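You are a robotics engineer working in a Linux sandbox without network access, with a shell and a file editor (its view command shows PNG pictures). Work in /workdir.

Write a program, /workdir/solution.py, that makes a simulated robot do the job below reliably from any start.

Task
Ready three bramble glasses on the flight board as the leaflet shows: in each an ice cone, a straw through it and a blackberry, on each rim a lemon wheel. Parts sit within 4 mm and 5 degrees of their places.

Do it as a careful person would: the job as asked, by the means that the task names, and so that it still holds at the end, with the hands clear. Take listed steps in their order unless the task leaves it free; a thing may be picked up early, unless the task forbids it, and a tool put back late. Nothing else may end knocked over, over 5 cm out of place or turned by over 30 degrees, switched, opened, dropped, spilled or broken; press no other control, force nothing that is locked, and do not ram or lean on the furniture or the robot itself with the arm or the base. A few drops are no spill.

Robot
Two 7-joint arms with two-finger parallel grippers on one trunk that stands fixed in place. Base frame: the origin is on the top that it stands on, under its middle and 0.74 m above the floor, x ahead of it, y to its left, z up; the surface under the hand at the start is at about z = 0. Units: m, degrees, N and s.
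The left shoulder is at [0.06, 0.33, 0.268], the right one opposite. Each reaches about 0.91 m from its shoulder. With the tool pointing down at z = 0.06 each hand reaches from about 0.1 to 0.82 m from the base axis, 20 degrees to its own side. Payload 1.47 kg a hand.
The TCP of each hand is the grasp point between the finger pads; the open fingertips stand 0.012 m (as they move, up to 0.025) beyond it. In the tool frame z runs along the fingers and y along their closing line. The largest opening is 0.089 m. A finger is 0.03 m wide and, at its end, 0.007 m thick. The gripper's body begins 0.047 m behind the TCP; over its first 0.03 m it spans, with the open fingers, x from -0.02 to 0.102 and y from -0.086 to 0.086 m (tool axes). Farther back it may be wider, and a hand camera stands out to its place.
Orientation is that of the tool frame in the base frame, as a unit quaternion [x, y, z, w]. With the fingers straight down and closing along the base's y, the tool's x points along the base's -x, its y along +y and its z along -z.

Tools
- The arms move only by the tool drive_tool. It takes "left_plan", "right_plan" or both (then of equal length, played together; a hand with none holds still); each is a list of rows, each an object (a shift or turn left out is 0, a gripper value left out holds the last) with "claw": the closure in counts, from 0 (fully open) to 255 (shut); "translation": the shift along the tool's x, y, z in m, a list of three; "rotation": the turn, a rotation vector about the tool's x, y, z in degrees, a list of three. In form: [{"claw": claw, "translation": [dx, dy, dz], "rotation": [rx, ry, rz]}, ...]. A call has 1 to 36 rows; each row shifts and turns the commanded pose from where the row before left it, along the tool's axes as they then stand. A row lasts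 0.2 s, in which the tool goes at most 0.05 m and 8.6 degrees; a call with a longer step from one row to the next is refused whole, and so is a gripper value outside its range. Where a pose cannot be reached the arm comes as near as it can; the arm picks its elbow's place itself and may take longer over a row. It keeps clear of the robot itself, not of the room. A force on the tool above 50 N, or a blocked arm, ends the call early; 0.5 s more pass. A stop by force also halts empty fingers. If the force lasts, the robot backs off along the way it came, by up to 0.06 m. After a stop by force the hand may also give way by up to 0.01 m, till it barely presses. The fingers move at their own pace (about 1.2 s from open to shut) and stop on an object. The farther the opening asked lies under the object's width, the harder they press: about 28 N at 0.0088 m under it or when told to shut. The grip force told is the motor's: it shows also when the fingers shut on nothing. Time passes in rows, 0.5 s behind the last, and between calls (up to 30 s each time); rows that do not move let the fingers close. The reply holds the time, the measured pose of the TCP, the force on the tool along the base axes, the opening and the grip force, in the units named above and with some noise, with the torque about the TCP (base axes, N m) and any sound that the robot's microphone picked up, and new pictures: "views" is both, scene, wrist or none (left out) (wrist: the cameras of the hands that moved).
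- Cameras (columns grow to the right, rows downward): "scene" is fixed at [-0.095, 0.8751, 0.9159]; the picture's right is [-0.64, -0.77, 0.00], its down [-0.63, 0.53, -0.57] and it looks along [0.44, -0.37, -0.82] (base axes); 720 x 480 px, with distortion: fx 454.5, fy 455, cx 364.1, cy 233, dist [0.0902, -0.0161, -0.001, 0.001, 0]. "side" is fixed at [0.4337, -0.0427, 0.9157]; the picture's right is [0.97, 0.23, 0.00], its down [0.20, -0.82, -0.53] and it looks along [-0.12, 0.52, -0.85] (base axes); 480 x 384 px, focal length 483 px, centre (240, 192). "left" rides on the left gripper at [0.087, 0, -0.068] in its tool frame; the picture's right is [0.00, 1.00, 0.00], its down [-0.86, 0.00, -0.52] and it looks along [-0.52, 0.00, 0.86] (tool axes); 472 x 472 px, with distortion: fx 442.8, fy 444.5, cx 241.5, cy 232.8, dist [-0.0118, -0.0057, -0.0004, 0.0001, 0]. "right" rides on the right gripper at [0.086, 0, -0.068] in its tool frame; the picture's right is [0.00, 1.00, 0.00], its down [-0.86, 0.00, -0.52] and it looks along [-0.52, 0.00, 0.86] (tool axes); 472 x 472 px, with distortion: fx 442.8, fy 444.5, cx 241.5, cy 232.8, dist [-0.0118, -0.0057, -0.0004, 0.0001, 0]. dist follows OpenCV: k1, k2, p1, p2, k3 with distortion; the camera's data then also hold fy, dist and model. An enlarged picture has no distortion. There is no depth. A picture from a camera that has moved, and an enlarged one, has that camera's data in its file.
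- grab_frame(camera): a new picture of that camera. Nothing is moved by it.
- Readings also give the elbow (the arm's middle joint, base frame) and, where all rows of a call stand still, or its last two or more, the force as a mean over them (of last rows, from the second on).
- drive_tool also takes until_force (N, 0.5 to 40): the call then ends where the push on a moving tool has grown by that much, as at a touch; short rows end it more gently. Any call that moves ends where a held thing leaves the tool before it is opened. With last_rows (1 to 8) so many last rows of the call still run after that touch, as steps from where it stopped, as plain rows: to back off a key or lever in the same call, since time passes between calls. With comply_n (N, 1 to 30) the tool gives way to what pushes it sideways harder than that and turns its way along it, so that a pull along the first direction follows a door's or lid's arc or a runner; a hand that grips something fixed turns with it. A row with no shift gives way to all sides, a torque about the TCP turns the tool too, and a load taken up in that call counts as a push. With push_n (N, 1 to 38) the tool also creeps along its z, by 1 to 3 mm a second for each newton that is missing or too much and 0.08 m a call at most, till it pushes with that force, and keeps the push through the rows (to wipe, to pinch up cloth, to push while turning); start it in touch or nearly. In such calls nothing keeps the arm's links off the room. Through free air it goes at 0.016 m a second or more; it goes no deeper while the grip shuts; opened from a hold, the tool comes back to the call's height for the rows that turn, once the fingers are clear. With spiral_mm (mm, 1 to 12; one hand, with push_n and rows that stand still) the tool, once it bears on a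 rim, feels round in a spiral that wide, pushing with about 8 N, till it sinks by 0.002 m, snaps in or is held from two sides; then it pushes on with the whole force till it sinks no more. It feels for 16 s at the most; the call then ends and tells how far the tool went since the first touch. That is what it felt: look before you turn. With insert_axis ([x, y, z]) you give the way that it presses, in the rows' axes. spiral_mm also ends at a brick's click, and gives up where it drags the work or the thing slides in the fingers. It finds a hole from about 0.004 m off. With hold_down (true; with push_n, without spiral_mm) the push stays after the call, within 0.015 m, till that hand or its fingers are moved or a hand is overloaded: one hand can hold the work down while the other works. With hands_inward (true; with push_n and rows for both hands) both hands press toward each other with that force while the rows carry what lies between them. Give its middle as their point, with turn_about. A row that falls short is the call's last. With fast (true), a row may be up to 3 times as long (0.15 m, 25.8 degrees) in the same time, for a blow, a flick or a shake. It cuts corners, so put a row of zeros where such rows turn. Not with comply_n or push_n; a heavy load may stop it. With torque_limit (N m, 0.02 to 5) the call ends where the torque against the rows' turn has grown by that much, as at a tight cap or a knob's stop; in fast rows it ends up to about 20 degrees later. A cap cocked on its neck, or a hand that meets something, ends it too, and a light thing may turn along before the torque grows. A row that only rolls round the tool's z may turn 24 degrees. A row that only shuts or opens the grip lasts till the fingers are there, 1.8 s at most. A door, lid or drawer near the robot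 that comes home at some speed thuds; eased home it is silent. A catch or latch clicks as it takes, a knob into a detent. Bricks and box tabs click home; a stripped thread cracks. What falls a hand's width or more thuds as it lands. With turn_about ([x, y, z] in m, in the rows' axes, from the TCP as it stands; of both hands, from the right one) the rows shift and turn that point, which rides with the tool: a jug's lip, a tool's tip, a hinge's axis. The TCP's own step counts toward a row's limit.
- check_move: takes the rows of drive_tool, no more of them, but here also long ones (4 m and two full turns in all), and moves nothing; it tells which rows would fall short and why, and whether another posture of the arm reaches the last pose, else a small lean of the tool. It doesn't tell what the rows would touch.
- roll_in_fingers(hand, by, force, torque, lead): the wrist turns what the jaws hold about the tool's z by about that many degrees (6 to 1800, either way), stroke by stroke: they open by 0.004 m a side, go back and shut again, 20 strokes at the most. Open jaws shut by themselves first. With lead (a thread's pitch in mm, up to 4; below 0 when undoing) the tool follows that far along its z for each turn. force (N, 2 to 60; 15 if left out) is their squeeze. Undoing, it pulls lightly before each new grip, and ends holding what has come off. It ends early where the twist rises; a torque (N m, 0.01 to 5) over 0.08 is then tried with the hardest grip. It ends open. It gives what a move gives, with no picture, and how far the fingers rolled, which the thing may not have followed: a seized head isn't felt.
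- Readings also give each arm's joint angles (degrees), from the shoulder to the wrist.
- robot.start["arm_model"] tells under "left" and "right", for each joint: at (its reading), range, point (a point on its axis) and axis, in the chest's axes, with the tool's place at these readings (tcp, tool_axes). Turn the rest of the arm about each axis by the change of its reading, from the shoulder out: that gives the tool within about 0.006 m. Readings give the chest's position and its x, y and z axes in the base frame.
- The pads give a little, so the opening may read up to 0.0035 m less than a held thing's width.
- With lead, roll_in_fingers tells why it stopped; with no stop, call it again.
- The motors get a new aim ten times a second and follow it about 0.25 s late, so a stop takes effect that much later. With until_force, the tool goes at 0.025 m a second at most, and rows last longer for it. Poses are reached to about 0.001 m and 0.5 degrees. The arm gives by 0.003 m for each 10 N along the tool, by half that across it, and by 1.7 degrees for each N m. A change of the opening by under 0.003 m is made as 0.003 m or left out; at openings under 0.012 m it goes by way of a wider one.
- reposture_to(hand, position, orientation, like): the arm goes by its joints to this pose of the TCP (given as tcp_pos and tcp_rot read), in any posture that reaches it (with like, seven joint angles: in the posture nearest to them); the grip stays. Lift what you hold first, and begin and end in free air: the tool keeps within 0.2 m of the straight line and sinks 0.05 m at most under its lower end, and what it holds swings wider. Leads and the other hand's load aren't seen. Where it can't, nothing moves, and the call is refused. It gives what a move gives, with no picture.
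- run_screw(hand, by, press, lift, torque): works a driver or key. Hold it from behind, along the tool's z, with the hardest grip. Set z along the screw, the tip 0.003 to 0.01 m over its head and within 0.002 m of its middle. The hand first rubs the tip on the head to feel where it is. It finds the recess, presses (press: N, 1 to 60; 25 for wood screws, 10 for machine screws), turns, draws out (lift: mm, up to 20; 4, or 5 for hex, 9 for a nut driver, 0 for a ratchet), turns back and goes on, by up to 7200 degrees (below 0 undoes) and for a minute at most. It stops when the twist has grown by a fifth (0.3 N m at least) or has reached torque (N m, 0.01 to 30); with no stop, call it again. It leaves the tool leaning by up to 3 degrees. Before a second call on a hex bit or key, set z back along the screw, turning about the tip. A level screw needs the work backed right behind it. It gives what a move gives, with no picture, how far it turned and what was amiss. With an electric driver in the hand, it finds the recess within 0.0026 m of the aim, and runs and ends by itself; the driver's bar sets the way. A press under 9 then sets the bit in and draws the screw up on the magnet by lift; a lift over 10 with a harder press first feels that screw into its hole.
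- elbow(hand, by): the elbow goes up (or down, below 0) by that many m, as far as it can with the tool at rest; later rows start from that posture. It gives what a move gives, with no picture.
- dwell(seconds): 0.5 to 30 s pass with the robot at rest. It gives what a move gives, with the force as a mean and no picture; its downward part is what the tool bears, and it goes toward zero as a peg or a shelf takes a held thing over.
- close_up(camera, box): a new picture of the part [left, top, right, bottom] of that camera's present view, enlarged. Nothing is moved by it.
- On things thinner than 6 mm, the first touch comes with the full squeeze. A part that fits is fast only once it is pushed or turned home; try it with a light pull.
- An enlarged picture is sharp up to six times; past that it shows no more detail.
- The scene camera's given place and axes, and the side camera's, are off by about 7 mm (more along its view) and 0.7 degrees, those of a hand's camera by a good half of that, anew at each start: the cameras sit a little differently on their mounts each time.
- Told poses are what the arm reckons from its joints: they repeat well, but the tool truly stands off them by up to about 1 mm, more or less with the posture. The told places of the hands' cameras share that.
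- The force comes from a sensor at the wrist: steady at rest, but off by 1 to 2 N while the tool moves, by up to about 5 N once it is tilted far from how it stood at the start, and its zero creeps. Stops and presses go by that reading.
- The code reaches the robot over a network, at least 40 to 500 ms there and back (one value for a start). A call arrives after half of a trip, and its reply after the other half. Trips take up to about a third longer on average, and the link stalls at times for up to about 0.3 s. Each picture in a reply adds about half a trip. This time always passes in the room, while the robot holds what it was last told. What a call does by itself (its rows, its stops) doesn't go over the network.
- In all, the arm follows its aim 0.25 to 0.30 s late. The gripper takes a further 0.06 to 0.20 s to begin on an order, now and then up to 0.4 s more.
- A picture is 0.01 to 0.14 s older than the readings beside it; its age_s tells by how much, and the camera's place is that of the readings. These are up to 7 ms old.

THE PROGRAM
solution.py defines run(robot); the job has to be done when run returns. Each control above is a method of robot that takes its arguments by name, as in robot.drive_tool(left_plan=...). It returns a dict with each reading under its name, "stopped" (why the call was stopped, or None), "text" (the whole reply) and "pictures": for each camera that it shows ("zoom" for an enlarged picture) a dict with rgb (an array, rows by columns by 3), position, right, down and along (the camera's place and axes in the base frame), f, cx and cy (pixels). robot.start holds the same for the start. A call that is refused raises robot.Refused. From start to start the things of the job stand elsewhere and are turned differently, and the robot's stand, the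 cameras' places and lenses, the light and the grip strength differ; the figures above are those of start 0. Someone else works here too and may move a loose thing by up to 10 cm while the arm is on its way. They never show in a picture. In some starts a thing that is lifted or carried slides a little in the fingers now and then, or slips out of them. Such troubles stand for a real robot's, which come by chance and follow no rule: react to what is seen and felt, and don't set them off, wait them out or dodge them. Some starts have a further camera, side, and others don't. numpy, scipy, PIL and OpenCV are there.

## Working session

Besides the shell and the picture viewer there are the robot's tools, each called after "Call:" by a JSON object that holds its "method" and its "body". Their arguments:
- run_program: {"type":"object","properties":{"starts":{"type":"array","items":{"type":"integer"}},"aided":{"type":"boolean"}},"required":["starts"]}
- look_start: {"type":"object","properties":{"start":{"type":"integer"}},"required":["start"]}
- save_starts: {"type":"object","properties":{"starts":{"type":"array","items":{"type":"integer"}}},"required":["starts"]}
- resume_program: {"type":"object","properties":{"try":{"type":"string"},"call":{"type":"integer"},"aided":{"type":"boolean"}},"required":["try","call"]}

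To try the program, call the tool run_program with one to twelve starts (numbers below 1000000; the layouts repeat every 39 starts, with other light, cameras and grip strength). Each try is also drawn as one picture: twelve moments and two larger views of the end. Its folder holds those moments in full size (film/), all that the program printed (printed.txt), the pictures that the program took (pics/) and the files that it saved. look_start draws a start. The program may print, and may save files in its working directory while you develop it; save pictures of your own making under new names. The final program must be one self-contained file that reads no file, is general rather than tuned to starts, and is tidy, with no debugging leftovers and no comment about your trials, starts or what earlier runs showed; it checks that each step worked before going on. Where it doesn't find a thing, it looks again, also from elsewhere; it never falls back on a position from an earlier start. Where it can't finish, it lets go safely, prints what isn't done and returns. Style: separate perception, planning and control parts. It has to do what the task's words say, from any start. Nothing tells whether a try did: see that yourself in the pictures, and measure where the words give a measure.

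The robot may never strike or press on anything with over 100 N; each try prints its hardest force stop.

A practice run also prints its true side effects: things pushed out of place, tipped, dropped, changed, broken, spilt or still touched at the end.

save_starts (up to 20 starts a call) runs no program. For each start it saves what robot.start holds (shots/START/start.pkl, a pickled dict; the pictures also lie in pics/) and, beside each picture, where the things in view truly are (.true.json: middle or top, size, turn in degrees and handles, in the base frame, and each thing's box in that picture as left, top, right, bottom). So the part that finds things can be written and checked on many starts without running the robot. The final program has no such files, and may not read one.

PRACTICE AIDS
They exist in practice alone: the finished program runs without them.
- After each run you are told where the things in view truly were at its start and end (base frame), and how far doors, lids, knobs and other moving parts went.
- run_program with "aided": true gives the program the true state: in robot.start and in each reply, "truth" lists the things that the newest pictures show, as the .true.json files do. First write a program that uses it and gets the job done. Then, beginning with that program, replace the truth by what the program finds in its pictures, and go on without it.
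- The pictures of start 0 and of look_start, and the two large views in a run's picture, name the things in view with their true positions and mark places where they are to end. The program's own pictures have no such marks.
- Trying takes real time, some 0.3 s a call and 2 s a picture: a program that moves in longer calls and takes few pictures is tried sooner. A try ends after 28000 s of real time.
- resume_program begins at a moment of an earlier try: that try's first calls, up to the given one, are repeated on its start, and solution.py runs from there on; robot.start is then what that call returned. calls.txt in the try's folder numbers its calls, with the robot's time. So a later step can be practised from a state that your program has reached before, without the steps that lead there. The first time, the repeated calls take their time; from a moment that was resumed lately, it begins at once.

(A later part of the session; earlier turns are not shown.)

```bash
cd /workdir && cat parts/20_view.py parts/24_find.py; cat dev/data.py dev/sol.py; head -30 dev/t45.py
```

```text
# ======================================================================================
# Perception: pictures
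# ======================================================================================

def ramp(value, low, high):
    """0 at `low`, 1 at `high`, and level beyond both."""
    return np.clip((value - low) / (high - low), 0, 1)


COLOURS = {
    "wood": lambda red, warm: ramp(np.hypot(red, warm * np.where(warm > 0, 0.5, 1)), 0.15, 0.08),
    "brown": lambda red, warm: ramp(np.hypot(red + 0.02, warm + 0.18), 0.15, 0.07),
    "pale": lambda red, warm: ramp(np.hypot(red + 0.24, warm + 0.33), 0.25, 0.12),
    "yellow": lambda red, warm: ramp(warm - red, 0.15, 0.6),
    "purple": lambda red, warm: ramp(red - warm, 0.35, 1.1),
}


MIXES = {"grey": (1 / 3, 1 / 3, 1 / 3), "magenta": (1, -2, 1), "gold": (0.35, 0.65, -1)}


class Camera:
    """What has been learnt about a hand camera: how it sits on its mount, and how it renders the table's wood."""

    def __init__(self):
        self.mount = np.zeros(6)            # shift and rotation vector, in tool axes
        self.wood = np.array([0.26, 0.34])  # log(red / green), log(green / blue)


class View:
    """A hand camera's picture, freed of distortion."""

    def __init__(self, camera, picture, tool, opening):
        self.camera, self.tool, self.opening = camera, tool, opening
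        self.channels, self.occluders = {}, []
        self.told = Pose(tool.apply(CAMERA_IN_TOOL), np.array([picture[k] for k in ("right", "down", "along")]).T)
        self.lens = np.array([[picture["f"], 0, picture["cx"]], [0, picture.get("fy", picture["f"]), picture["cy"]],
                              [0, 0, 1.0]])
        rgb = np.ascontiguousarray(picture["rgb"][..., :3], np.uint8)
        self.size = rgb.shape[1::-1]
        warp = cv2.initUndistortRectifyMap(self.lens, np.array(picture.get("dist", np.zeros(5)), float), None,
                                           self.lens, self.size, cv2.CV_32FC1)
        self.rgb = cv2.remap(rgb, *warp, cv2.INTER_CUBIC, borderMode=cv2.BORDER_REPLICATE)
        self.seen = cv2.remap(np.ones(rgb.shape[:2], np.uint8), *warp, cv2.INTER_NEAREST)
        half, tip = opening / 2, fingertip_reach(opening)
        finger = np.array([[x * wide, half + y, tip - back] for x in (-1, 1) for wide, y, back in (
            (0.016, -0.0002, -0.0007), (0.016, 0.009, -0.0007), (0.017, 0.016, 0.012), (0.022, 0.045, 0.06),
            (0.022, -0.0002, 0.06))])
        for side in (1, -1):
            hull = cv2.convexHull(self.project(tool.apply(finger * [1, side, 1])).astype(np.float32))
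            cv2.fillConvexPoly(self.seen, np.round(hull).astype(np.int32), 0)

    def among(self, parts):
        """The same view, knowing that these parts may stand in the way."""
        other = copy.copy(self)
        other.occluders = parts
        return other

    def hides(self, points):
        """For each point, whether its line of sight passes through one of the occluders; a glass is open at the top."""
        hidden = np.zeros(len(points), bool)
        for part in self.occluders:
            faces, frame = FACES[part.kind], part.pose.inverse()
            local, eye = frame.apply(points), frame.apply(self.eye().pos)
            near, far = (p @ faces[:, :3].T + faces[:, 3] - 0.0012 for p in (local, eye))
            crossing = near / (near - far + 1e-12)
            through = np.where(far < near, crossing, 0).max(1) < np.where(far > near, crossing, 1).min(1)
            if part.kind is GLASS:
                mouth = local + (eye - local) * ((GLASS_HEIGHT / 2 - local[:, 2]) / (eye[2] - local[:, 2]))[:, None]
                within = np.hypot(mouth[:, 0], mouth[:, 1]) < RIM_RADIUS - 2 * LIP_RADIUS
                through &= ~(within & (near.max(1) < 0) & (local[:, 2] > -GLASS_HEIGHT / 3))
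            hidden |= through
        return hidden

    def eye(self, mount=None):
        """The camera's true pose."""
        mount = self.camera.mount if mount is None else mount
        return Pose(self.told.pos + self.tool.rot @ mount[:3], matrix_of(self.tool.rot @ mount[3:]) @ self.told.rot)

    def project(self, points, mount=None):
        rays = self.eye(mount).inverse().apply(points) @ self.lens.T
        return rays[..., :2] / np.maximum(rays[..., 2:], 1e-3)

    def depth(self, points):
        return self.eye().inverse().apply(points)[..., 2]

    def slant(self, point):
        """How far the line of sight to the point is from the vertical."""
        return float(np.arccos(unit(self.eye().pos - point)[2]))

    def pixel_size(self, points):
        """The length that one pixel covers at the points."""
        return np.maximum(self.depth(points), 0.02) / self.lens[0, 0]

    def shows(self, points):
        return np.isfinite(sample(self.masked(np.zeros(self.seen.shape, np.float32)), self.project(points)))

    def glares(self, points):
        """Whether the picture is overexposed at half of the points or more."""
        return np.mean(sample(self.channel("light"), self.project(points)) > np.log(258)) >= 0.5

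    def masked(self, image):
        return np.where(self.seen > 0, image, np.nan).astype(np.float32)

    def logs(self, blur):
        return np.log(cv2.GaussianBlur(self.rgb.astype(np.float32), (0, 0), blur) + 8)

    def tints(self):
        """How much redder and how much less blue than the table's wood each pixel is."""
        logs = self.logs(0.9)
        return logs[..., 0] - logs[..., 1] - self.camera.wood[0], logs[..., 1] - logs[..., 2] - self.camera.wood[1]

    def channel(self, name):
        """One of the COLOURS, one of the MIXES over the brightness nearby, or the log of the brightness.

        It is NaN where the fingers hide the scene."""
        if name not in self.channels:
            if name in MIXES:
                rgb = cv2.GaussianBlur(self.rgb.astype(np.float32), (0, 0), 0.6)
                image = rgb @ MIXES[name] / (cv2.GaussianBlur(rgb.mean(2), (0, 0), 8) + 12)
            elif name in COLOURS:
                red, warm = self.tints()
                if name == "wood":      # overexposed wood has lost red
                    red = np.where(self.rgb[..., 0] > 250, np.maximum(red, 0), red)
                image = COLOURS[name](red, warm)
            else:
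                image = self.logs(0.6).mean(2)
            self.channels[name] = self.masked(image)
        return self.channels[name]


def sample(image, pixels):
    """The image's values at the pixels (..., 2); NaN outside it."""
    rows = np.asarray(pixels, np.float32).reshape(-1, np.atleast_2d(pixels).shape[-2], 2)
    return cv2.remap(image, rows, None, cv2.INTER_LINEAR, borderValue=np.nan).reshape(np.shape(pixels)[:-1])


# ======================================================================================
# Perception: the camera's errors, the room and the parts
# ======================================================================================

def learn_wood(camera, views):
    """Sets the camera's idea of the wood to the commonest tint on the table before the robot."""
    grid = Grid((0.1, -0.3), (0.48, 0.48), 0.005)
    for reach in (0.3, 0.15, 0.1):
        tints = np.concatenate([np.stack([grid.warp(view, view.masked(tint), 0).ravel() for tint in view.tints()], 1)
                                for view in views])
        near = tints[np.linalg.norm(tints, axis=1) < reach]
        if len(near) > 200:
            camera.wood = camera.wood + np.median(near, 0)
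    for view in views:
        view.channels.clear()


def calibrate(camera, views, landmarks, hiding):
    """Sets the camera's mount so that its pictures agree on parts that stand at known heights; corrects those too.

    `hiding` gives the parts that may stand before a landmark."""
    def moved(part, change):
        return Pose(part.pos + [*change[:2], 0], rot_z(change[2]) @ part.pose.rot)

    def residuals(x):
        out = [x[:3] / 0.005, x[3:6] / 0.008, x[6:] / 0.05]
        for part, found, change in zip(landmarks, matches, x[6:].reshape(-1, 3)):
            pose = moved(part, change)
            for trace, pixels, trust in found:
                misses = trace.view.project(pose.apply(trace.points), x[:6]) - pixels
                out.append((misses * trace.normals).sum(1) * np.sqrt(trust))
        return np.concatenate(out)

    for spread in (0.006, 0.003, 0.002):
        fits = [[fit_standing(part, [view.among(hiding(part))], spread) for view in views] for part in landmarks]
        matches = [[match for fit in row if fit.confirms(part.kind) and fit.shown > 0.4 for match in fit.matches]
                   for part, row in zip(landmarks, fits)]
        guess = np.r_[camera.mount, np.zeros(3 * len(landmarks))]
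        solved = least_squares(residuals, guess, loss="soft_l1", x_scale=0.003)
        camera.mount = solved.x[:6]
        for part, change in zip(landmarks, solved.x[6:].reshape(-1, 3)):
            part.pose = moved(part, change)


class Room:
    """The free space over the table, as far as it was seen: between the side wall, the easels and the back wall."""
    EASEL_SLOPE, EASEL_TOP, CLUTTER_TOP, HOLDER_TOP = 0.57, 0.3, 0.19, 0.03
    PLAN = Grid((0.1, -1.0), (0.85, 1.3), 0.005)
    XS, YS = (low + 0.005 * np.arange(count) for low, count in zip(PLAN.low, PLAN.shape))

    def __init__(self):
        self.wall_y = 0.48
        self.back_x = 0.66
        self.free_x = np.full(len(self.YS), 0.47)   # for each y, how far ahead the table is free
        self.clutter_y = 2.0                        # to the right of this, unknown things may stand
        self.bare = np.zeros(self.PLAN.shape)       # for each cell, how far round it the table is bare

    def measure(self, views):
        """Widens the free space to where the bare wood ends; small things that stand on the wood do not end it."""
        plans = np.array([self.PLAN.warp(view, view.channel("wood"), 0) for view in views])
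        bare = ndimage.binary_opening(np.nan_to_num(plans).max(0) > 0.5, np.ones((3, 3)))
        self.wall_y = self.YS[bare[self.XS < 0.45].mean(0) > 0.3].max(initial=self.wall_y)
        self.back_x = self.XS[bare.sum(1) > 10].max(initial=self.back_x + 0.02) - 0.02
        ahead = self.XS > 0.4
        blocked = cv2.morphologyEx(np.uint8(~bare), cv2.MORPH_OPEN, np.ones((25, 25), np.uint8))[ahead]
        seen = np.isfinite(plans).any(0)[ahead]
        ends = blocked.argmax(0)
        known = seen[ends, np.arange(len(ends))] & blocked.any(0)
        self.free_x = np.where(known, self.XS[ahead][ends], np.maximum(self.XS[ahead][ends], self.free_x))
        self.free_x[self.YS > self.wall_y - 0.02] = self.back_x
        wood = np.nansum(plans, 0) / (np.isfinite(plans).sum(0) + 0.01)
        self.bare = self.PLAN.cell * ndimage.distance_transform_edt(ndimage.median_filter(wood, 7) > 0.62)

    def clearings(self):
        """Places with bare table all round."""
        places = self.PLAN.places(np.argwhere(self.bare[::4, ::4] > 0.045) * 4)
        return places[self.admits(places.T, -0.05) & (places[:, 1] > self.clutter_y)]

    def admits(self, point, leeway=0.0):
        """Whether a part could stand here."""
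        return (point[0] < np.interp(point[1], self.YS, self.free_x) + leeway) & (point[1] < self.wall_y)

    def gap(self, centres, radii):
        """The least gap (n) between balls (n, k, 3) and the room. Only thin parts may come down to the table."""
        x, y, z = centres[..., 0], centres[..., 1], centres[..., 2]
        row, column = (np.clip(np.round((value - cells[0]) / self.PLAN.cell).astype(int), 0, len(cells) - 1)
                       for value, cells in ((x, self.XS), (y, self.YS)))
        free_x = ndimage.minimum_filter1d(self.free_x, 13)[column]
        easel = np.maximum((free_x + self.EASEL_SLOPE * z - x) / np.hypot(1, self.EASEL_SLOPE), z - self.EASEL_TOP)
        clutter = np.maximum(y - self.clutter_y, z - self.CLUTTER_TOP)
        floor = z - np.where(radii < 0.02, -0.03, np.where(self.bare[row, column] > radii, 0.003, self.HOLDER_TOP))
        gap = np.min([self.wall_y - y, self.back_x - x, easel, clutter, floor], 0)
        return (gap - radii).min(-1)


def find_standing(kind, views, grid, room):
    """The standing parts of one kind that the views show on the grid, the likeliest first.

    Stock is laid out in rows, so a part with a neighbour at the holder's pitch is likelier than one without."""
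    found = []
    for score, place in search(kind, views, grid, kind.stock_height, 0.002):
        showing = [view for view in views if view.shows(place + kind.height / 2 * UP)]
        yaws = np.arange(0, np.pi, 0.4) if kind in (WHEEL, BERRY) else [0.0]
        fit = max((fit_standing(Part(kind, standing(place, yaw)), showing, 0.003) for yaw in yaws),
                  key=lambda fit: fit.quality)
        if room.admits(place) and fit.quality > 0.6 * LEAST_QUALITY[kind]:
            found.append((np.sqrt(score) * fit.quality ** 2, Part(kind, fit.pose)))

    def merit(entry):
        in_row = any(abs(level_distance(entry[1].pos, other.pos) - kind.pitch) < 0.003 and worth > entry[0] / 3
                     for worth, other in found)
        return entry[0] * (1 + 2 * in_row)

    parts = []
    for _, part in sorted(found, key=merit, reverse=True):
        if all(level_distance(part.pos, other.pos) > APART[kind] for other in parts):
            parts.append(part)
    return parts


def on_bare_table(part, views):
    """Whether there is wood all round the part's foot, and no tray."""
    ring = at_height(part.pos, 0) + circle(np.abs(SOLIDS[part.kind][:, 0]).max() + 0.004, 0, 24)
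    wood = np.concatenate([sample(view.channel("wood"), view.project(ring))[~view.among([part]).hides(ring)]
                           for view in views])
    return np.mean(wood > 0.5) > 0.7 * np.mean(np.isfinite(wood))


def find_loose(kind, views, grid, room):
    """The standing parts of one kind that the views confirm, in their holders or on the bare table."""
    parts = []
    for part in find_standing(kind, views, grid, room) if views else []:
        if kind in (CONE, BERRY) and on_bare_table(part, views):
            part.pose = standing(at_height(part.pos, kind.height / 2), part.pose.yaw)
        fit = fit_standing(part, views, 0.001)
        if fit.confirms(kind):
            parts.append(Part(kind, fit.pose))
    return parts


def plain_in_all(part, views):
    """Whether there are two views or more, and each of them alone shows the part."""
    return len(views) > 1 and all(fit_standing(part, [view], 0.0003).confirms(part.kind) for view in views)


def flat_of(turns, widths, lean):
    """The turn at which the jaws would lie on two flats of a cone, from its widths between them at other turns.

    Leaning fingers touch it a little to the side of their closing line."""
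    trials, aside = np.linspace(-0.5, 0.5, 61) * CONE_FLAT, np.arctan(CONE_TAPER * np.tan(lean))
    off_flat = [np.abs(wrap(turns - trials[:, None] + s, CONE_FLAT)) for s in (aside, -aside)]
    shape = np.cos(CONE_FLAT / 2 - np.array(off_flat)).mean(0)
< truncated lines 290-2914 >
...t):
        rig, self.scene = Rig(robot), Scene()
        left, right = Hand(rig, "left"), Hand(rig, "right")
        self.workers = Worker(left, right, self.scene), Worker(right, left, self.scene)
        self.worker, self.idle = self.workers       # one is at work, the other is parked
        self.attempts = Counter()

    def run(self):
        self.idle.arm.park()
        self.worker.scout.survey()
        self.scene.direction = min((0.0, np.pi), key=self.garnish_effort)
        self.work()
        self.review()
        self.work()

    def garnish_effort(self, direction):
        """How hard the garnish would be to place with the leaflet's long axis in this direction.

        A wheel counts double: only a tight fit of the arm makes it hard, while a berry may just drop farther."""
        scene = self.scene
        total, yaw = 0.0, scene.board.pose.yaw + direction
        for kind, station in product((WHEEL, BERRY), scene.stations):
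            part = self.choose(kind, station)
            if part is None:
                continue
            built = [Part(k, Target(k, s.seat, yaw).poses()[0]).posts() for s in scene.stations
                     for k in KINDS[:KINDS.index(kind)] if s is not station or k not in (GLASS, CONE)]
            posts = np.vstack(built + [p.posts() for p in scene.stocked(WHEEL) + scene.stocked(BERRY) if p is not part])
            effort = self.least_effort(part, Target(kind, station.seat, yaw), (posts, posts))
            total += min(30, effort * (2 if kind is WHEEL else 1))
        return total

    def least_effort(self, part, target, obstacles):
        pairs = self.workers, self.workers[::-1]
        return min(worker.effort(part, target, obstacles, other) for worker, other in pairs)

    def choose(self, kind, station):
        """The nearest part in stock; one that has fallen or is hard to get at waits till the last."""
        return min(self.scene.stocked(kind), default=None,
                   key=lambda part: (len(part.baffled) // 2, not part.upright, level_distance(part.pos, station.seat)))

    def next_step(self):
        return next(((kind, station) for kind, station in product(KINDS, self.scene.stations)
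                     if station.awaits(kind) and self.attempts[kind, station] < self.ATTEMPTS), None)

    def work(self):
        """Always works at the first step, in the leaflet's order, that has not been seen to be done."""
        for kind, station in iter(self.next_step, None):
            self.attempts[kind, station] += 1
            part = station.parts.get(kind) or self.choose(kind, station)
            try:
                if part is None:
                    self.search(kind, [])
                    self.attempts[kind, station] += 0 if self.scene.stocked(kind) else self.ATTEMPTS // 2
                elif kind in station.parts and self.check(part, station):
                    part.checked = True
                elif self.attempts[kind, station] < self.ATTEMPTS:
                    self.bring(part, station)
            except Setback as setback:
                self.recover(setback, part, station)

    def employ(self, worker):
        """Gives the work to this arm and parks the other one; takes it back if this one cannot see the board."""
        if worker is not self.worker:
            self.worker.arm.park()
            self.worker, self.idle = self.idle, self.worker
        try:
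            worker.scout.orient()
        except NoWay:
            self.employ(self.idle)
            raise

    def assign(self, part, target, obstacles):
        """Gives the work to the arm that has it easiest; tells whether one of them can do it at all."""
        effort = self.worker.effort(part, target, obstacles, self.idle)
        if effort > self.EASY and self.idle.effort(part, target, obstacles, self.worker) + self.CHANGE < effort:
            self.employ(self.idle)
            return True
        return effort < np.inf

    def bring(self, part, station):
        """Takes the part to its place; or to a clearing, if it needs a new grip before it can go there."""
        target, obstacles = self.scene.target(part.kind, station), self.scene.obstacles(part, station)
        troubles = len(part.baffled) + part.misses * (part.kind is BERRY)
        direct = (part.kind is STRAW or not part.lying) and troubles % 4 < 2
        if direct and self.assign(part, target, obstacles):
            self.worker.handler.take(part, target, obstacles)
            stand = self.worker.handler.put(station)
            if part.kind is GLASS:
                self.true_glass(station, stand)
        elif direct and part.kind is STRAW:
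            raise NoWay
        else:
            self.relocate(part, target, obstacles)

    def relocate(self, part, target, obstacles):
        """Stands the part on a clearing; a long part that cannot be stood up is laid there."""
        spots, passing = self.scene.clearing(part), (obstacles[0], self.scene.posts([part]))
        if part.kind is STRAW:
            spots = self.lying_spots(part, target, obstacles)
        elif part.kind in (GLASS, CONE) and part.lying and self.least_effort(part, spots, passing) == np.inf:
            spots = self.lying_spots(part, spots, passing)
        if not self.assign(part, spots, passing):
            raise NoWay
        self.worker.handler.take(part, spots, passing)
        self.worker.handler.set_down(spots)
        part.baffled, part.misses = [], 0
        if part.kind is WHEEL:      # it may have rolled
            self.worker.scout.examine(part)

    def lying_spots(self, part, target, obstacles):
        """Where the part could be laid such that a new grip can bring it to the target."""
        return Spots(part.kind, [pose for pose in self.scene.clearing(part, lying=True).poses
                                 if self.least_effort(Part(part.kind, pose), target, obstacles) < 3 * self.EASY])

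    def check(self, part, station):
        """Measures a placed part and does its fine work; tells whether it can stay where it is."""
        kind = part.kind
        if part in self.worker.scout.inspect(station, [CONE, kind] if kind in (STRAW, BERRY) else [kind]):
            raise Missing(kind, part)
        if kind is BERRY:
            self.let_berry_down(station)
            return True
        shift, angle = self.scene.misfit(part, station)
        allowed = CLOSE_ENOUGH[kind] + 0.0002 * max(self.attempts[kind, station] - 2, 0)
        good = np.linalg.norm(shift) < allowed and angle < 1.4 * ANGLE_TOLERANCE
        if good and kind is STRAW and BERRY not in station.parts:
            self.true_cone(station)
        return good

    def true_glass(self, station, stand):
        """A glass has a few millimetres of play in its seat, and all that is put in it would share its error."""
        for _ in range(3):
            unseen = self.worker.scout.inspect(station, [GLASS])
            error, tilt = self.scene.misfit(station.parts[GLASS], station)
            if unseen or tilt > ANGLE_TOLERANCE / 2 or not 0.001 < np.linalg.norm(error[:2]) < CLOSE_ENOUGH[GLASS]:
                return
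            stand = self.worker.handler.shift_glass(-0.8 * at_height(error, 0), stand)

    def true_cone(self, station):
        """A berry's height hangs on the cone's place, to a fraction of a millimetre."""
        for _ in range(4):
            error = at_height(self.scene.misfit(station.parts[CONE], station)[0], 0)
            if abs(error @ heading(self.scene.yaw + BERRY.bearing)) < 0.0005 and np.linalg.norm(error) < 0.0012:
                return
            self.worker.handler.shift_cone(station, bearing(-error), np.linalg.norm(error))
            self.worker.scout.inspect(station, [STRAW, CONE])

    def let_berry_down(self, station):
        """Draws the cone away from a berry that sits too high; by a pair of flats that is clear of the lemon wheel.

        A berry cannot be raised again, so the first and least exact draw stops short."""
        turn, pinch = CONE_FLAT, None
        for _ in range(8):
            excess = self.scene.misfit(station.parts[BERRY], station)[0][2]
            if excess < CLOSE_ENOUGH[BERRY]:
                return
            sink = min(0.8 * excess, excess - 0.001) if pinch else excess - 0.0045
            try:
                pinch = self.worker.handler.shift_cone(station, self.scene.yaw + BERRY.bearing + np.pi + turn,
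                                                       sink / WEDGE_RATIO / np.cos(turn), pinch)
            except NoWay:
                if turn > CONE_FLAT:
                    raise
                turn, pinch = 2 * CONE_FLAT, None
                continue
            if station.parts[BERRY] in self.worker.scout.inspect(station, [CONE, BERRY]):
                return

    def recover(self, setback, part, station):
        """Deals with a setback, and with those that come up in doing so."""
        for _ in range(4):
            try:
                self.free_hand(isinstance(setback, Dropped))
                if isinstance(setback, NoWay) and part:
                    self.try_otherwise(part)
                elif isinstance(setback, Missing) and setback.part is not part:
                    self.find_station_again(station)
                elif isinstance(setback, (Missing, Dropped)) and part:
                    self.find_again(part, isinstance(setback, Missing))
                elif part:
                    part.misses += 1
                return
            except Setback as latest:
                setback = latest
        if self.worker.handler.load:
            raise setback

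    def free_hand(self, dropped):
        handler, hand = self.worker.handler, self.worker.hand
        if handler.load and not dropped:
            handler.put_back()
            return
        if handler.load:
            handler.load.pose = hand.pose @ handler.held
        handler.let_go(max(hand.opening + 0.01 * (dropped or hand.squeeze > 0.3), 0.016), 0.03)

    def try_otherwise(self, part):
        """After an arm has found no way: the other arm is to try, and a lying straw by its other end."""
        part.baffled.append(self.worker.hand.side)
        if part.kind is STRAW and part.lying:
            part.pose = Pose(part.pos, part.pose.rot @ rot_x(np.pi))
        elif part in self.scene.placed():
            self.employ(self.idle)

    def find_station_again(self, station):
        """What was to receive a part is not where it was: it may have been pushed, or the board may have been moved."""
        scout, kinds = self.worker.scout, [kind for kind in (GLASS, CONE) if kind in station.parts]
        if kinds and not scout.inspect(station, kinds):
            return
        scout.find_board_again()
        for part in scout.inspect(station, kinds) if kinds else []:
            self.scene.forget(part)

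    def find_again(self, part, missed):
        """Looks for a part where it was last believed to be, and back along the way it was carried."""
        scene, hand, origin = self.scene, self.worker.hand, self.worker.handler.origin
        guesses = [part.pos]
        if part in scene.stock:     # it may have been moved right next to the hand
            hand.move(at_height(hand.pos, max(hand.pos[2], part.posts()[:, 3].max() + 0.07)), speed=0.1)
            scene.empty_places.append(part.pos)
            scene.strayed = [part]
        elif origin:
            guesses += [origin.pos, (origin.pos + part.pos) / 2]
        scene.forget(part)
        try:
            self.search(part.kind, guesses)
        finally:
            scene.strayed = []
        for found in scene.stocked(part.kind):
            if level_distance(found.pos, part.pos) < 0.005:
                found.misses = part.misses + missed

    def search(self, kind, guesses):
        """Takes stock anew, first with the arm that overlooks the job's side of the table."""
        for worker in self.workers:
            self.employ(worker)
            worker.scout.take_stock(kind, guesses + [part.pos for part in self.scene.stocked(kind)], fallen=True)
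            worker.scout.bound_clutter()
            if self.scene.stocked(kind):
                return

    def review(self):
        """Looks at each finished glass once more, in case later work has disturbed it."""
        for station in self.scene.stations:
            kinds = [kind for kind in (CONE, STRAW, WHEEL) if kind in station.parts]
            unseen = self.worker.scout.inspect(station, kinds) if kinds else []
            for part in (station.parts[kind] for kind in kinds):
                part.checked &= part not in unseen and self.within_tolerance(part, station)

    def within_tolerance(self, part, station):
        shift, angle = self.scene.misfit(part, station)
        return np.linalg.norm(shift) < TOLERANCE and (part.kind is BERRY or angle < 1.4 * ANGLE_TOLERANCE)

    def withdraw(self):
        """Lets go of what is still held, and takes the hand away."""
        with suppress(Setback):
            if self.worker.handler.load:
                self.worker.handler.abandon()
        with suppress(Setback):
            self.worker.arm.park()

    def undone(self):
        """What is not done, in words."""
        if not self.scene.stations:
            return ["everything"]
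        lines = []
        for (number, station), kind in product(enumerate(self.scene.stations, 1), KINDS):
            part = station.parts.get(kind)
            if part is None:
                lines.append(f"the {kind.name} of seat {number} is missing")
            elif not part.checked or not self.within_tolerance(part, station):
                lines.append(f"the {kind.name} of seat {number} is not seen to be in its place")
        return lines


def run(robot):
    job = Job(robot)
    try:
        job.run()
    except Exception as error:      # whatever it is, the hand must not be left holding something
        print(f"Stopped early: {error}.")
    job.withdraw()
    undone = job.undone()
    print(f"Not done: {'; '.join(undone)}." if undone else "All three glasses are ready.")
import re,glob,sys,pickle,numpy as np
rows={}
for r in sorted(sum([glob.glob('/workdir/runs/%s*'%a) for a in sys.argv[1:]],[])):
    try: L=[l for l in open(r+'/log.txt') if 'FINAL' in l]; e=pickle.load(open(r+'/end.pkl','rb'))
    except Exception: continue
    b=e['board'][1]+e['direction']+np.radians(241.5); R=np.array([[np.cos(b),np.sin(b),0],[-np.sin(b),np.cos(b),0],[0,0,1]])
    V={}
    for l in L:
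        k=l[11:23].strip(); v=np.array([[float(x) for x in m.split()] for m in re.findall(r'\[([^\]]*)\]',l)])
        if v.shape==(3,3): V[k]=v@R.T
    for k in V: rows.setdefault(k,[]).append(V[k]); rows.setdefault(k+' rel glass',[]).append(V[k]-V['glass'])
np.set_printoptions(precision=1,suppress=True)
for k,v in rows.items():
    v=np.vstack(v); v=v[np.linalg.norm(v,axis=1)<12]; print(k.ljust(22),len(v),'mean',v.mean(0),'sd',v.std(0),'worst',np.sort(np.linalg.norm(v,axis=1))[-3:])
```

```bash
cd /workdir && ls parts dev && cat parts/23_fit.py
```

```text
dev:
base.py
berrytest.py
berrytest2.py
build.py
cam.py
carve.py
data.py
debug.py
drop.py
ed.py
exp1.py
exp10.py
exp11.py
exp12.py
exp13.py
exp14.py
exp15.py
exp16.py
exp17.py
exp18.py
exp2.py
exp3.py
exp4.py
exp4h.py
exp5.py
exp6.py
exp7.py
exp8.py
exp9.py
feas.py
fell.py
final_083.py
fit2.py
fitself.py
job_aided.py
kin.py
kin0.py
l.sh
lay.py
lytest.py
m_a.jpg
m_b.jpg
meas.py
mont.py
mounts.pkl
o1.txt
o2.txt
off.npy
only.py
ov.py
p1.txt
p2.txt
plantest.py
probe.py
room.py
s.sh
selfdata.pkl
slip.py
sol.py
st.py
state.py
summ.py
t.py
t34.py
t35.py
t36.py
t37.py
t38.py
t39.py
t40.py
t41.py
t42.py
t43.py
t44.py
t45.py
t46.py
t47.py
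t48.py
t49.py
t50.py
t51.py
t52.py
t53.py
t54.py
t55.py
t56.py
t57.py
t58.py
t59.py
t60.py
tb2.py
tb3.py
tb4.py
tbare.py
tberry.py
tcal.py
tcalx.py
tchain.py
tcone.py
tdrift.py
terr.py
tfacet.py
tfall.py
tfit.py
theld.py
tip.py
tlead.py
tmid.py
trel.py
true_matches.pkl
true_mounts.pkl
tsearch.py
tshow.py
tstock.py
tsurvey.py
ttrue.py
tvar.py
v.jpg
v.png

parts:
00_head.py
10_geometry.py
20_view.py
22_search.py
23_fit.py
24_find.py
25_fallen.py
26_scene.py
30_planning.py
35_handling.py
40_control.py
50_job.py
# ======================================================================================
# Perception: fitting outlines
# ======================================================================================

def circle(radius, z, count=48):
    return heading(np.arange(count) * 2 * np.pi / count) * radius + z * UP


def on_wheel(radius, count, y=0.0):
    return circle(radius, y, count)[:, [1, 2, 0]]


BOARD_SOLID = np.array([[x * BOARD_LENGTH, y * BOARD_WIDTH, z * BOARD_TOP]
                        for x in (-0.5, 0.5) for y in (-0.5, 0.5) for z in (-0.5, 0.5)])
CONE_SOLID = np.vstack([circle(CONE_FOOT_RADIUS, -CONE_HEIGHT / 2), circle(CONE_TOP_RADIUS, CONE_HEIGHT / 2)])
STRAW_SOLID = np.vstack([circle(STRAW_RADIUS, z * STRAW_LENGTH, 12) for z in (-0.5, 0.5)])
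WHEEL_SOLID = np.vstack([circle(WHEEL_RADIUS, y * WHEEL_THICKNESS)[:, [0, 2, 1]] for y in (-0.5, 0.5)])
SPHERE = np.vstack([circle(np.cos(latitude), np.sin(latitude), 32) for latitude in np.linspace(-1.5, 1.5, 17)])
BERRY_SOLID = SPHERE * BERRY_AXES * BERRY_LOOK
GLASS_SOLID = np.vstack([circle(SEAT_RADIUS, -GLASS_HEIGHT / 2), circle(RIM_RADIUS + LIP_RADIUS, GLASS_HEIGHT / 2)])
SOLIDS = {GLASS: GLASS_SOLID, CONE: CONE_SOLID, STRAW: STRAW_SOLID, WHEEL: WHEEL_SOLID, BERRY: BERRY_SOLID}
FACES = {kind: np.unique(ConvexHull(solid).equations.round(6), axis=0) for kind, solid in SOLIDS.items()}


@dataclass
class Trace:
    """Points of an outline in the part's frame, with their outward normals in one picture."""
    view: View
    points: np.ndarray
    normals: np.ndarray
    cues: tuple             # (channel, sign, offset): `sign` times the channel falls outward at that offset
    weight: float = 1.0

    def responses(self, pose, shifts, side=1.1):
        """How well the picture shows the outline (0 to 1) at its pixels plus `shifts` (points, k, 2); NaN if hidden."""
        points, normals, total = pose.apply(self.points), self.normals[:, None], 0
        pixels, size = self.view.project(points)[:, None] + shifts, self.view.pixel_size(points)[:, None, None]
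        for channel, sign, offset in self.cues:
            image = self.view.channel(channel)
            inner, outer = (sample(image, pixels + normals * (offset / size + s)) for s in (-side, side))
            fall = np.abs(inner - outer) if sign == 0 else np.maximum(sign * (inner - outer), 0)
            total = total + fall / (fall + (0.1 if channel in MIXES else 0.25))
        return np.where(self.view.hides(points)[:, None], np.nan, total / len(self.cues))

    @property
    def weights(self):
        return np.full(len(self.points), 20 * self.weight / len(self.points))


def ring_trace(view, pose, points, cues, weight=1.0):
    pixels = view.project(pose.apply(points))
    along = np.roll(pixels, -1, 0) - np.roll(pixels, 1, 0)
    normals = unit(along[:, ::-1] * [1, -1] + 1e-9)
    return Trace(view, points, normals * np.sign(np.sum(normals * (pixels - pixels.mean(0)))), cues, weight)


def silhouette_trace(view, pose, solid, cues, weight=1.0, count=80):
    """The outline of a convex solid; half of the points go by its length, half by its bending."""
    pixels = view.project(pose.apply(solid))
    first = cv2.convexHull(pixels.astype(np.float32), returnPoints=False)[:, 0]
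    second = np.roll(first, -1)
    along = pixels[second] - pixels[first]
    length, bend = np.linalg.norm(along, axis=1), np.abs(wrap(bearing(along) - np.roll(bearing(along), 1)))
    ends = np.r_[0, np.cumsum(length / length.sum() + (bend + np.roll(bend, -1)) / (2 * bend.sum()))]
    place = np.interp((np.arange(count) + 0.5) * 2 / count, ends, np.arange(len(ends)))
    edge, share = place.astype(int), (0.1 + 0.8 * (place % 1))[:, None]
    normals = unit(along[edge, ::-1] * [1, -1] + 1e-9)
    return Trace(view, solid[first[edge]] * (1 - share) + solid[second[edge]] * share, normals, cues, weight)


def glass_traces(view, pose):
    lip = (("grey", 1, -LIP_RADIUS), ("grey", -1, LIP_RADIUS))
    rim = circle(RIM_RADIUS, GLASS_HEIGHT / 2 - LIP_RADIUS / 2, 96)
    if pose.tilt > LYING:
        return [ring_trace(view, pose, rim, lip, 0.3),
                silhouette_trace(view, pose, GLASS_SOLID * [0.96, 0.96, 1], (("grey", 0, 0),))]
    return [ring_trace(view, pose, rim, lip)]


def cone_traces(view, pose):
    """The dark bore, as far as the funnel's lip leaves it in sight; in glare the lip and the top's edge do not show."""
    if pose.tilt > LYING:
        return [silhouette_trace(view, pose, CONE_SOLID, (("grey", 1, 0), ("grey", 0, 0), ("pale", 1, 0)))]
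    top, eye = CONE_HEIGHT / 2, pose.inverse().apply(view.eye().pos)
    mouth = circle(CONE_BORE, top) + at_height(eye, 0) * FUNNEL_DEPTH / max(eye[2] - top + FUNNEL_DEPTH, 0.02)
    mouth[:, :2] *= np.minimum(1, FUNNEL_RADIUS / np.linalg.norm(mouth[:, :2], axis=1, keepdims=True))
    traces = [ring_trace(view, pose, mouth, (("grey", -1, 0),)),
              silhouette_trace(view, pose, CONE_SOLID, (("grey", 0, 0),), 0.4)]
    if not view.glares(pose.apply(circle(CONE_TOP_RADIUS - 0.002, top))):
        traces += [ring_trace(view, pose, circle(FUNNEL_RADIUS, top), (("grey", -1, 0),), 0.6),
                   ring_trace(view, pose, circle(CONE_TOP_RADIUS, top), (("grey", 0, 0),), 0.8)]
    return traces


def straw_traces(view, pose):
    traces = [silhouette_trace(view, pose, STRAW_SOLID, (("magenta", 1, 0), ("purple", 1, 0), ("grey", -1, 0))),
              ring_trace(view, pose, circle(STRAW_BORE, STRAW_LENGTH / 2, 24), (("grey", -1, 0),), 0.5)]
    return traces[:1] if pose.tilt > LYING else traces


def wheel_traces(view, pose):
    if Part(WHEEL, pose).lying:     # its face may glare white, and its rind is lost in the shade
        face = on_wheel(WHEEL_RADIUS - 0.0005, 64, np.sign(pose.rot[2, 1]) * WHEEL_THICKNESS / 2)
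        return [ring_trace(view, pose, face, (("grey", 1, 0),))]
    return [silhouette_trace(view, pose, WHEEL_SOLID, (("gold", 1, 0), ("grey", 0, 0)))]


def berry_traces(view, pose):
    return [silhouette_trace(view, pose, BERRY_SOLID, (("grey", -1, 0),))]


def board_traces(view, pose):
    seat = circle(SEAT_RADIUS, BOARD_TOP / 2)
    seats = [ring_trace(view, pose, seat + [k * SEAT_PITCH, 0, 0], (("grey", -1, 0),), 0.5) for k in (-1, 0, 1)]
    return seats + [silhouette_trace(view, pose, BOARD_SOLID, (("grey", -1, 0), ("wood", -1, 0)), count=160)]


TRACES = {BOARD: board_traces, GLASS: glass_traces, CONE: cone_traces, STRAW: straw_traces, WHEEL: wheel_traces,
          BERRY: berry_traces}
LEAST_QUALITY = {BOARD: 0.2, GLASS: 0.28, CONE: 0.26, STRAW: 0.42, WHEEL: 0.36, BERRY: 0.35}
LEAST_SHOWN = {BOARD: 0.08, GLASS: 0.15, CONE: 0.2, STRAW: 0.2, WHEEL: 0.2, BERRY: 0.2}
STEEP_ENOUGH = 1.05     # a flatter line of sight shows neither a glass's rim nor a shift on the table well


def slide(direction, spread):
    """A freedom of a fit: a shift, with the spread to expect."""
    return np.r_[np.asarray(direction) * spread, 0, 0, 0]


def swivel(axis, spread):
    """A freedom of a fit: a turn about an axis through the fit's pivot, with the spread to expect."""
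    return np.r_[0, 0, 0, np.asarray(axis) * spread]


def on_table(spread, turn=0.0):
    return [slide((1, 0, 0), spread), slide((0, 1, 0), spread)] + [swivel(UP, turn)] * (turn > 0)


@dataclass
class Fit:
    pose: Pose
    quality: float      # how well the pictures show the outline there, 0 to 1
    shown: float        # the share of the outline that the best picture has in view
    matches: list       # (trace, pixels found, weights)

    def confirms(self, kind):
        return self.shown > LEAST_SHOWN[kind] and self.quality > LEAST_QUALITY[kind]

    def refutes(self, kind):
        """Whether the place is in view and clearly does not show the part."""
        return self.shown > LEAST_SHOWN[kind] and self.quality < 0.65 * LEAST_QUALITY[kind]


def fit_outline(traces_of, views, start, freedoms, searched=3, pivot=None):
    """Moves a pose along its freedoms till its outline lies on the edges in the pictures.

    The first `searched` freedoms are tried out over 2.5 spreads; then each point is drawn to its nearest edge."""
    freedoms, pivot = np.array(freedoms), start.pos if pivot is None else pivot
    count, searched = len(freedoms), min(searched, len(freedoms))
    views = [view for view in views if view.depth(start.pos) > 0.04]
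    if not views:
        return Fit(start, 0.0, 0.0, [])

    def pose_at(x):
        twist = x @ freedoms
        turn = matrix_of(twist[3:])
        return Pose(pivot + twist[:3] + turn @ (start.pos - pivot), turn @ start.rot)

    def linearised(x):
        """The traces at x, and how their pixels move with each freedom (points, freedoms, 2)."""
        traces = [trace for view in views for trace in traces_of(view, pose_at(x))]
        poses = [pose_at(x + 0.01 * e) for e in np.vstack([np.zeros(count), np.eye(count)])]
        pixels = [np.stack([t.view.project(pose.apply(t.points)) for pose in poses], 1) for t in traces]
        return traces, [100 * (p[:, 1:] - p[:, :1]) for p in pixels]

    x, span = np.zeros(count), np.full(searched, 2.5)
    for _ in range(3):
        traces, motions = linearised(x)
        travel = 2 * span * np.percentile(np.linalg.norm(np.concatenate(motions)[:, :searched], axis=2), 90, axis=0)
        pace = max(1.5, (np.prod(travel + 3) / 3000) ** (1 / searched))
        axes = [np.linspace(-s, s, 2 * int(t / pace / 2) + 3) for s, t in zip(span, travel)]
        trials = np.stack(np.meshgrid(*axes), -1).reshape(-1, searched)
        responses = [t.responses(pose_at(x), trials @ m[:, :searched], 0.6 + pace / 2) for t, m in zip(traces, motions)]
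        score = (sum(t.weights @ np.nan_to_num(r, nan=0.15) for t, r in zip(traces, responses))
                 / sum(t.weights.sum() for t in traces))
        x[:searched] += trials[np.argmax(score - 0.003 * ((x[:searched] + trials) ** 2).sum(1))]
        span = np.minimum(span, [2.5 * (axis[1] - axis[0]) for axis in axes])
        if pace == 1.5:
            break

    steps = np.arange(-7, 7.1, 0.5)
    for windows in ((3.0, 2.5, 2.0), (2.0, 1.6, 1.6), (1.6, 1.3, 1.3, 1.3)):
        traces, motions = linearised(x)
        normals, weights = (np.concatenate([getattr(t, name) for t in traces]) for name in ("normals", "weights"))
        pixels = np.concatenate([t.view.project(pose_at(x).apply(t.points)) for t in traces])
        slopes = np.einsum("nfp,np->nf", np.concatenate(motions), normals)
        raw = np.concatenate([t.responses(pose_at(x), t.normals[:, None] * steps[:, None]) for t in traces])
        response, change = np.nan_to_num(raw), np.zeros(count)
        for window in windows:
            pull = response ** 6 * np.exp(-0.5 * ((steps - (slopes @ change)[:, None]) / window) ** 2)
            found = (pull @ steps) / (pull.sum(1) + 1e-12)
            trust = weights * pull.max(1) ** (1 / 3) / (1 + ((found - slopes @ change) / window * 2) ** 2) / 0.3 ** 2
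            change = np.linalg.solve(slopes.T * trust @ slopes + np.eye(count), slopes.T @ (trust * found) - x)
        x = x + change
    off = np.abs(steps - (slopes @ change)[:, None])
    visible = np.isfinite(raw[:, len(steps) // 2])
    sharpness = (response * (off <= 1)).max(1) - np.average(response, 1, (off >= 3.5) + 1e-9)
    quality = float(sharpness @ (weights * visible) / max(weights @ visible, 1e-6))
    cuts = np.cumsum([len(t.points) for t in traces])[:-1]
    shown = max(part.mean() for part in np.array_split(visible, len(views)))
    return Fit(pose_at(x), quality, float(shown),
               list(zip(traces, np.split(pixels + normals * found[:, None], cuts), np.split(trust * visible, cuts))))


def fit_standing(part, views, spread):
    """Fits a part that stands where it is believed to, give or take about 2.5 times `spread`."""
    turn = {BOARD: 3 * spread, WHEEL: 0.1, BERRY: 0.2}.get(part.kind, 0.03 * part.lying)
    return fit_outline(TRACES[part.kind], views, part.pose, on_table(spread, turn))


def fit_freely(part, views, spread):
    """Fits a part that may also stand higher or lower, or lean; this takes views from two sides."""
    kind, leans = part.kind, [swivel(axis, 0.04) for axis in np.eye(3)[:2]]
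    if kind is STRAW:
        freedoms = on_table(spread) + leans + [slide(UP, 0.002)]
        return fit_outline(straw_traces, views, part.pose, freedoms, 4, part.pose.apply(0.05 * UP))
    turns = {WHEEL: leans + [swivel(UP, 0.1)], BERRY: [swivel(UP, 0.3)]}.get(kind, [])
    rise = slide(UP, 2 * spread if kind is BERRY else spread)
    return fit_outline(TRACES[kind], views, part.pose, on_table(spread) + [rise] + turns)


def grip_axes(tool):
    """The level direction in the plane of the pads, and the closing line."""
    return unit(np.cross(tool.rot[:, 1], UP)), tool.rot[:, 1]


def fit_gripped(part, view):
    """Fits a part that the fingers have closed on, while it still rests where it stood."""
    along, across = grip_axes(view.tool)
    if part.kind is STRAW:
        freedoms = [swivel(across, 0.02), swivel(along, 0.006), slide(across, 0.0005)]
        return fit_outline(straw_traces, [view], part.pose, freedoms, pivot=part.pose.apply(-STRAW_LENGTH / 2 * UP))
    freedoms = [slide(across, 0.001)] + [slide(along, 0.001)] * bool(view.slant(part.pos) < STEEP_ENOUGH)
    return fit_outline(TRACES[part.kind], [view], part.pose, freedoms)


def fit_held(part, view):
    """Fits a carried part: it may have slid, but not upward, and a straw may have swung between the pads.

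    One picture does not tell how far off a small part is, so that gets only one freedom in the plane of the pads."""
    along, across = grip_axes(view.tool)
    down, level, sideways = slide(UP, 0.003), slide(along, 0.0006), slide(across, 0.0007)
    if part.lying and part.kind is not BERRY:
        choices = [[sideways]]
    elif part.kind is STRAW:
        end_in_sight = view.shows(part.pose.apply(-STRAW_LENGTH / 2 * UP))
        swings = [swivel(across, 0.025)] * bool(end_in_sight) + [swivel(along, 0.006), sideways]
        choices = [[down] + swings, swings]
    elif part.kind is GLASS:
        choices = [[down, level, sideways], [level, sideways]]
    else:
        choices = [[down, sideways], [sideways]] if view.slant(part.pos) > 0.4 else [[sideways]]
    for freedoms in choices:
        fit = fit_outline(TRACES[part.kind], [view], part.pose, freedoms, pivot=view.tool.apply(0.015 * UP))
        if fit.pose.pos[2] < part.pos[2] + 0.0012:
            break
    return fit
```

```bash
cd /workdir && grep -n "confirms\|refutes\|LEAST_QUALITY\|\.quality" parts/*.py
```

```text
parts/23_fit.py:120:LEAST_QUALITY = {BOARD: 0.2, GLASS: 0.28, CONE: 0.26, STRAW: 0.42, WHEEL: 0.36, BERRY: 0.35}
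parts/23_fit.py:146:    def confirms(self, kind):
parts/23_fit.py:147:        return self.shown > LEAST_SHOWN[kind] and self.quality > LEAST_QUALITY[kind]
parts/23_fit.py:149:    def refutes(self, kind):
parts/23_fit.py:151:        return self.shown > LEAST_SHOWN[kind] and self.quality < 0.65 * LEAST_QUALITY[kind]
parts/24_find.py:36:        matches = [[match for fit in row if fit.confirms(part.kind) and fit.shown > 0.4 for match in fit.matches]
parts/24_find.py:105:                  key=lambda fit: fit.quality)
parts/24_find.py:106:        if room.admits(place) and fit.quality > 0.6 * LEAST_QUALITY[kind]:
parts/24_find.py:107:            found.append((np.sqrt(score) * fit.quality ** 2, Part(kind, fit.pose)))
parts/24_find.py:136:        if fit.confirms(kind):
parts/24_find.py:143:    return len(views) > 1 and all(fit_standing(part, [view], 0.0003).confirms(part.kind) for view in views)
parts/25_fallen.py:106:            best = fit if fit.quality > 0.85 * best.quality else best
parts/25_fallen.py:115:    return [Part(kind, fit.pose) for fit in sorted(fits, key=lambda fit: -fit.quality)
parts/25_fallen.py:116:            if fit.quality > 0.8 * least_fallen_quality(Part(kind, fit.pose)) and fit.shown > 0.5]
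parts/50_job.py:105:        if not fit.confirms(BOARD):
parts/50_job.py:174:        return fit.shown > 0.5 and fit.quality > least_fallen_quality(part)
parts/50_job.py:191:            if board and board.confirms(BOARD):
parts/50_job.py:194:            if not rim.confirms(GLASS):
parts/50_job.py:200:                if fit.confirms(part.kind):
parts/50_job.py:235:        if fit.refutes(part.kind):
parts/50_job.py:237:        if not fit.confirms(part.kind):
parts/50_job.py:252:        if fit.confirms(load.kind):
parts/50_job.py:315:            pose = fit.pose if fit.confirms(kind) else pose
parts/50_job.py:470:        if fit.confirms(CONE):
```

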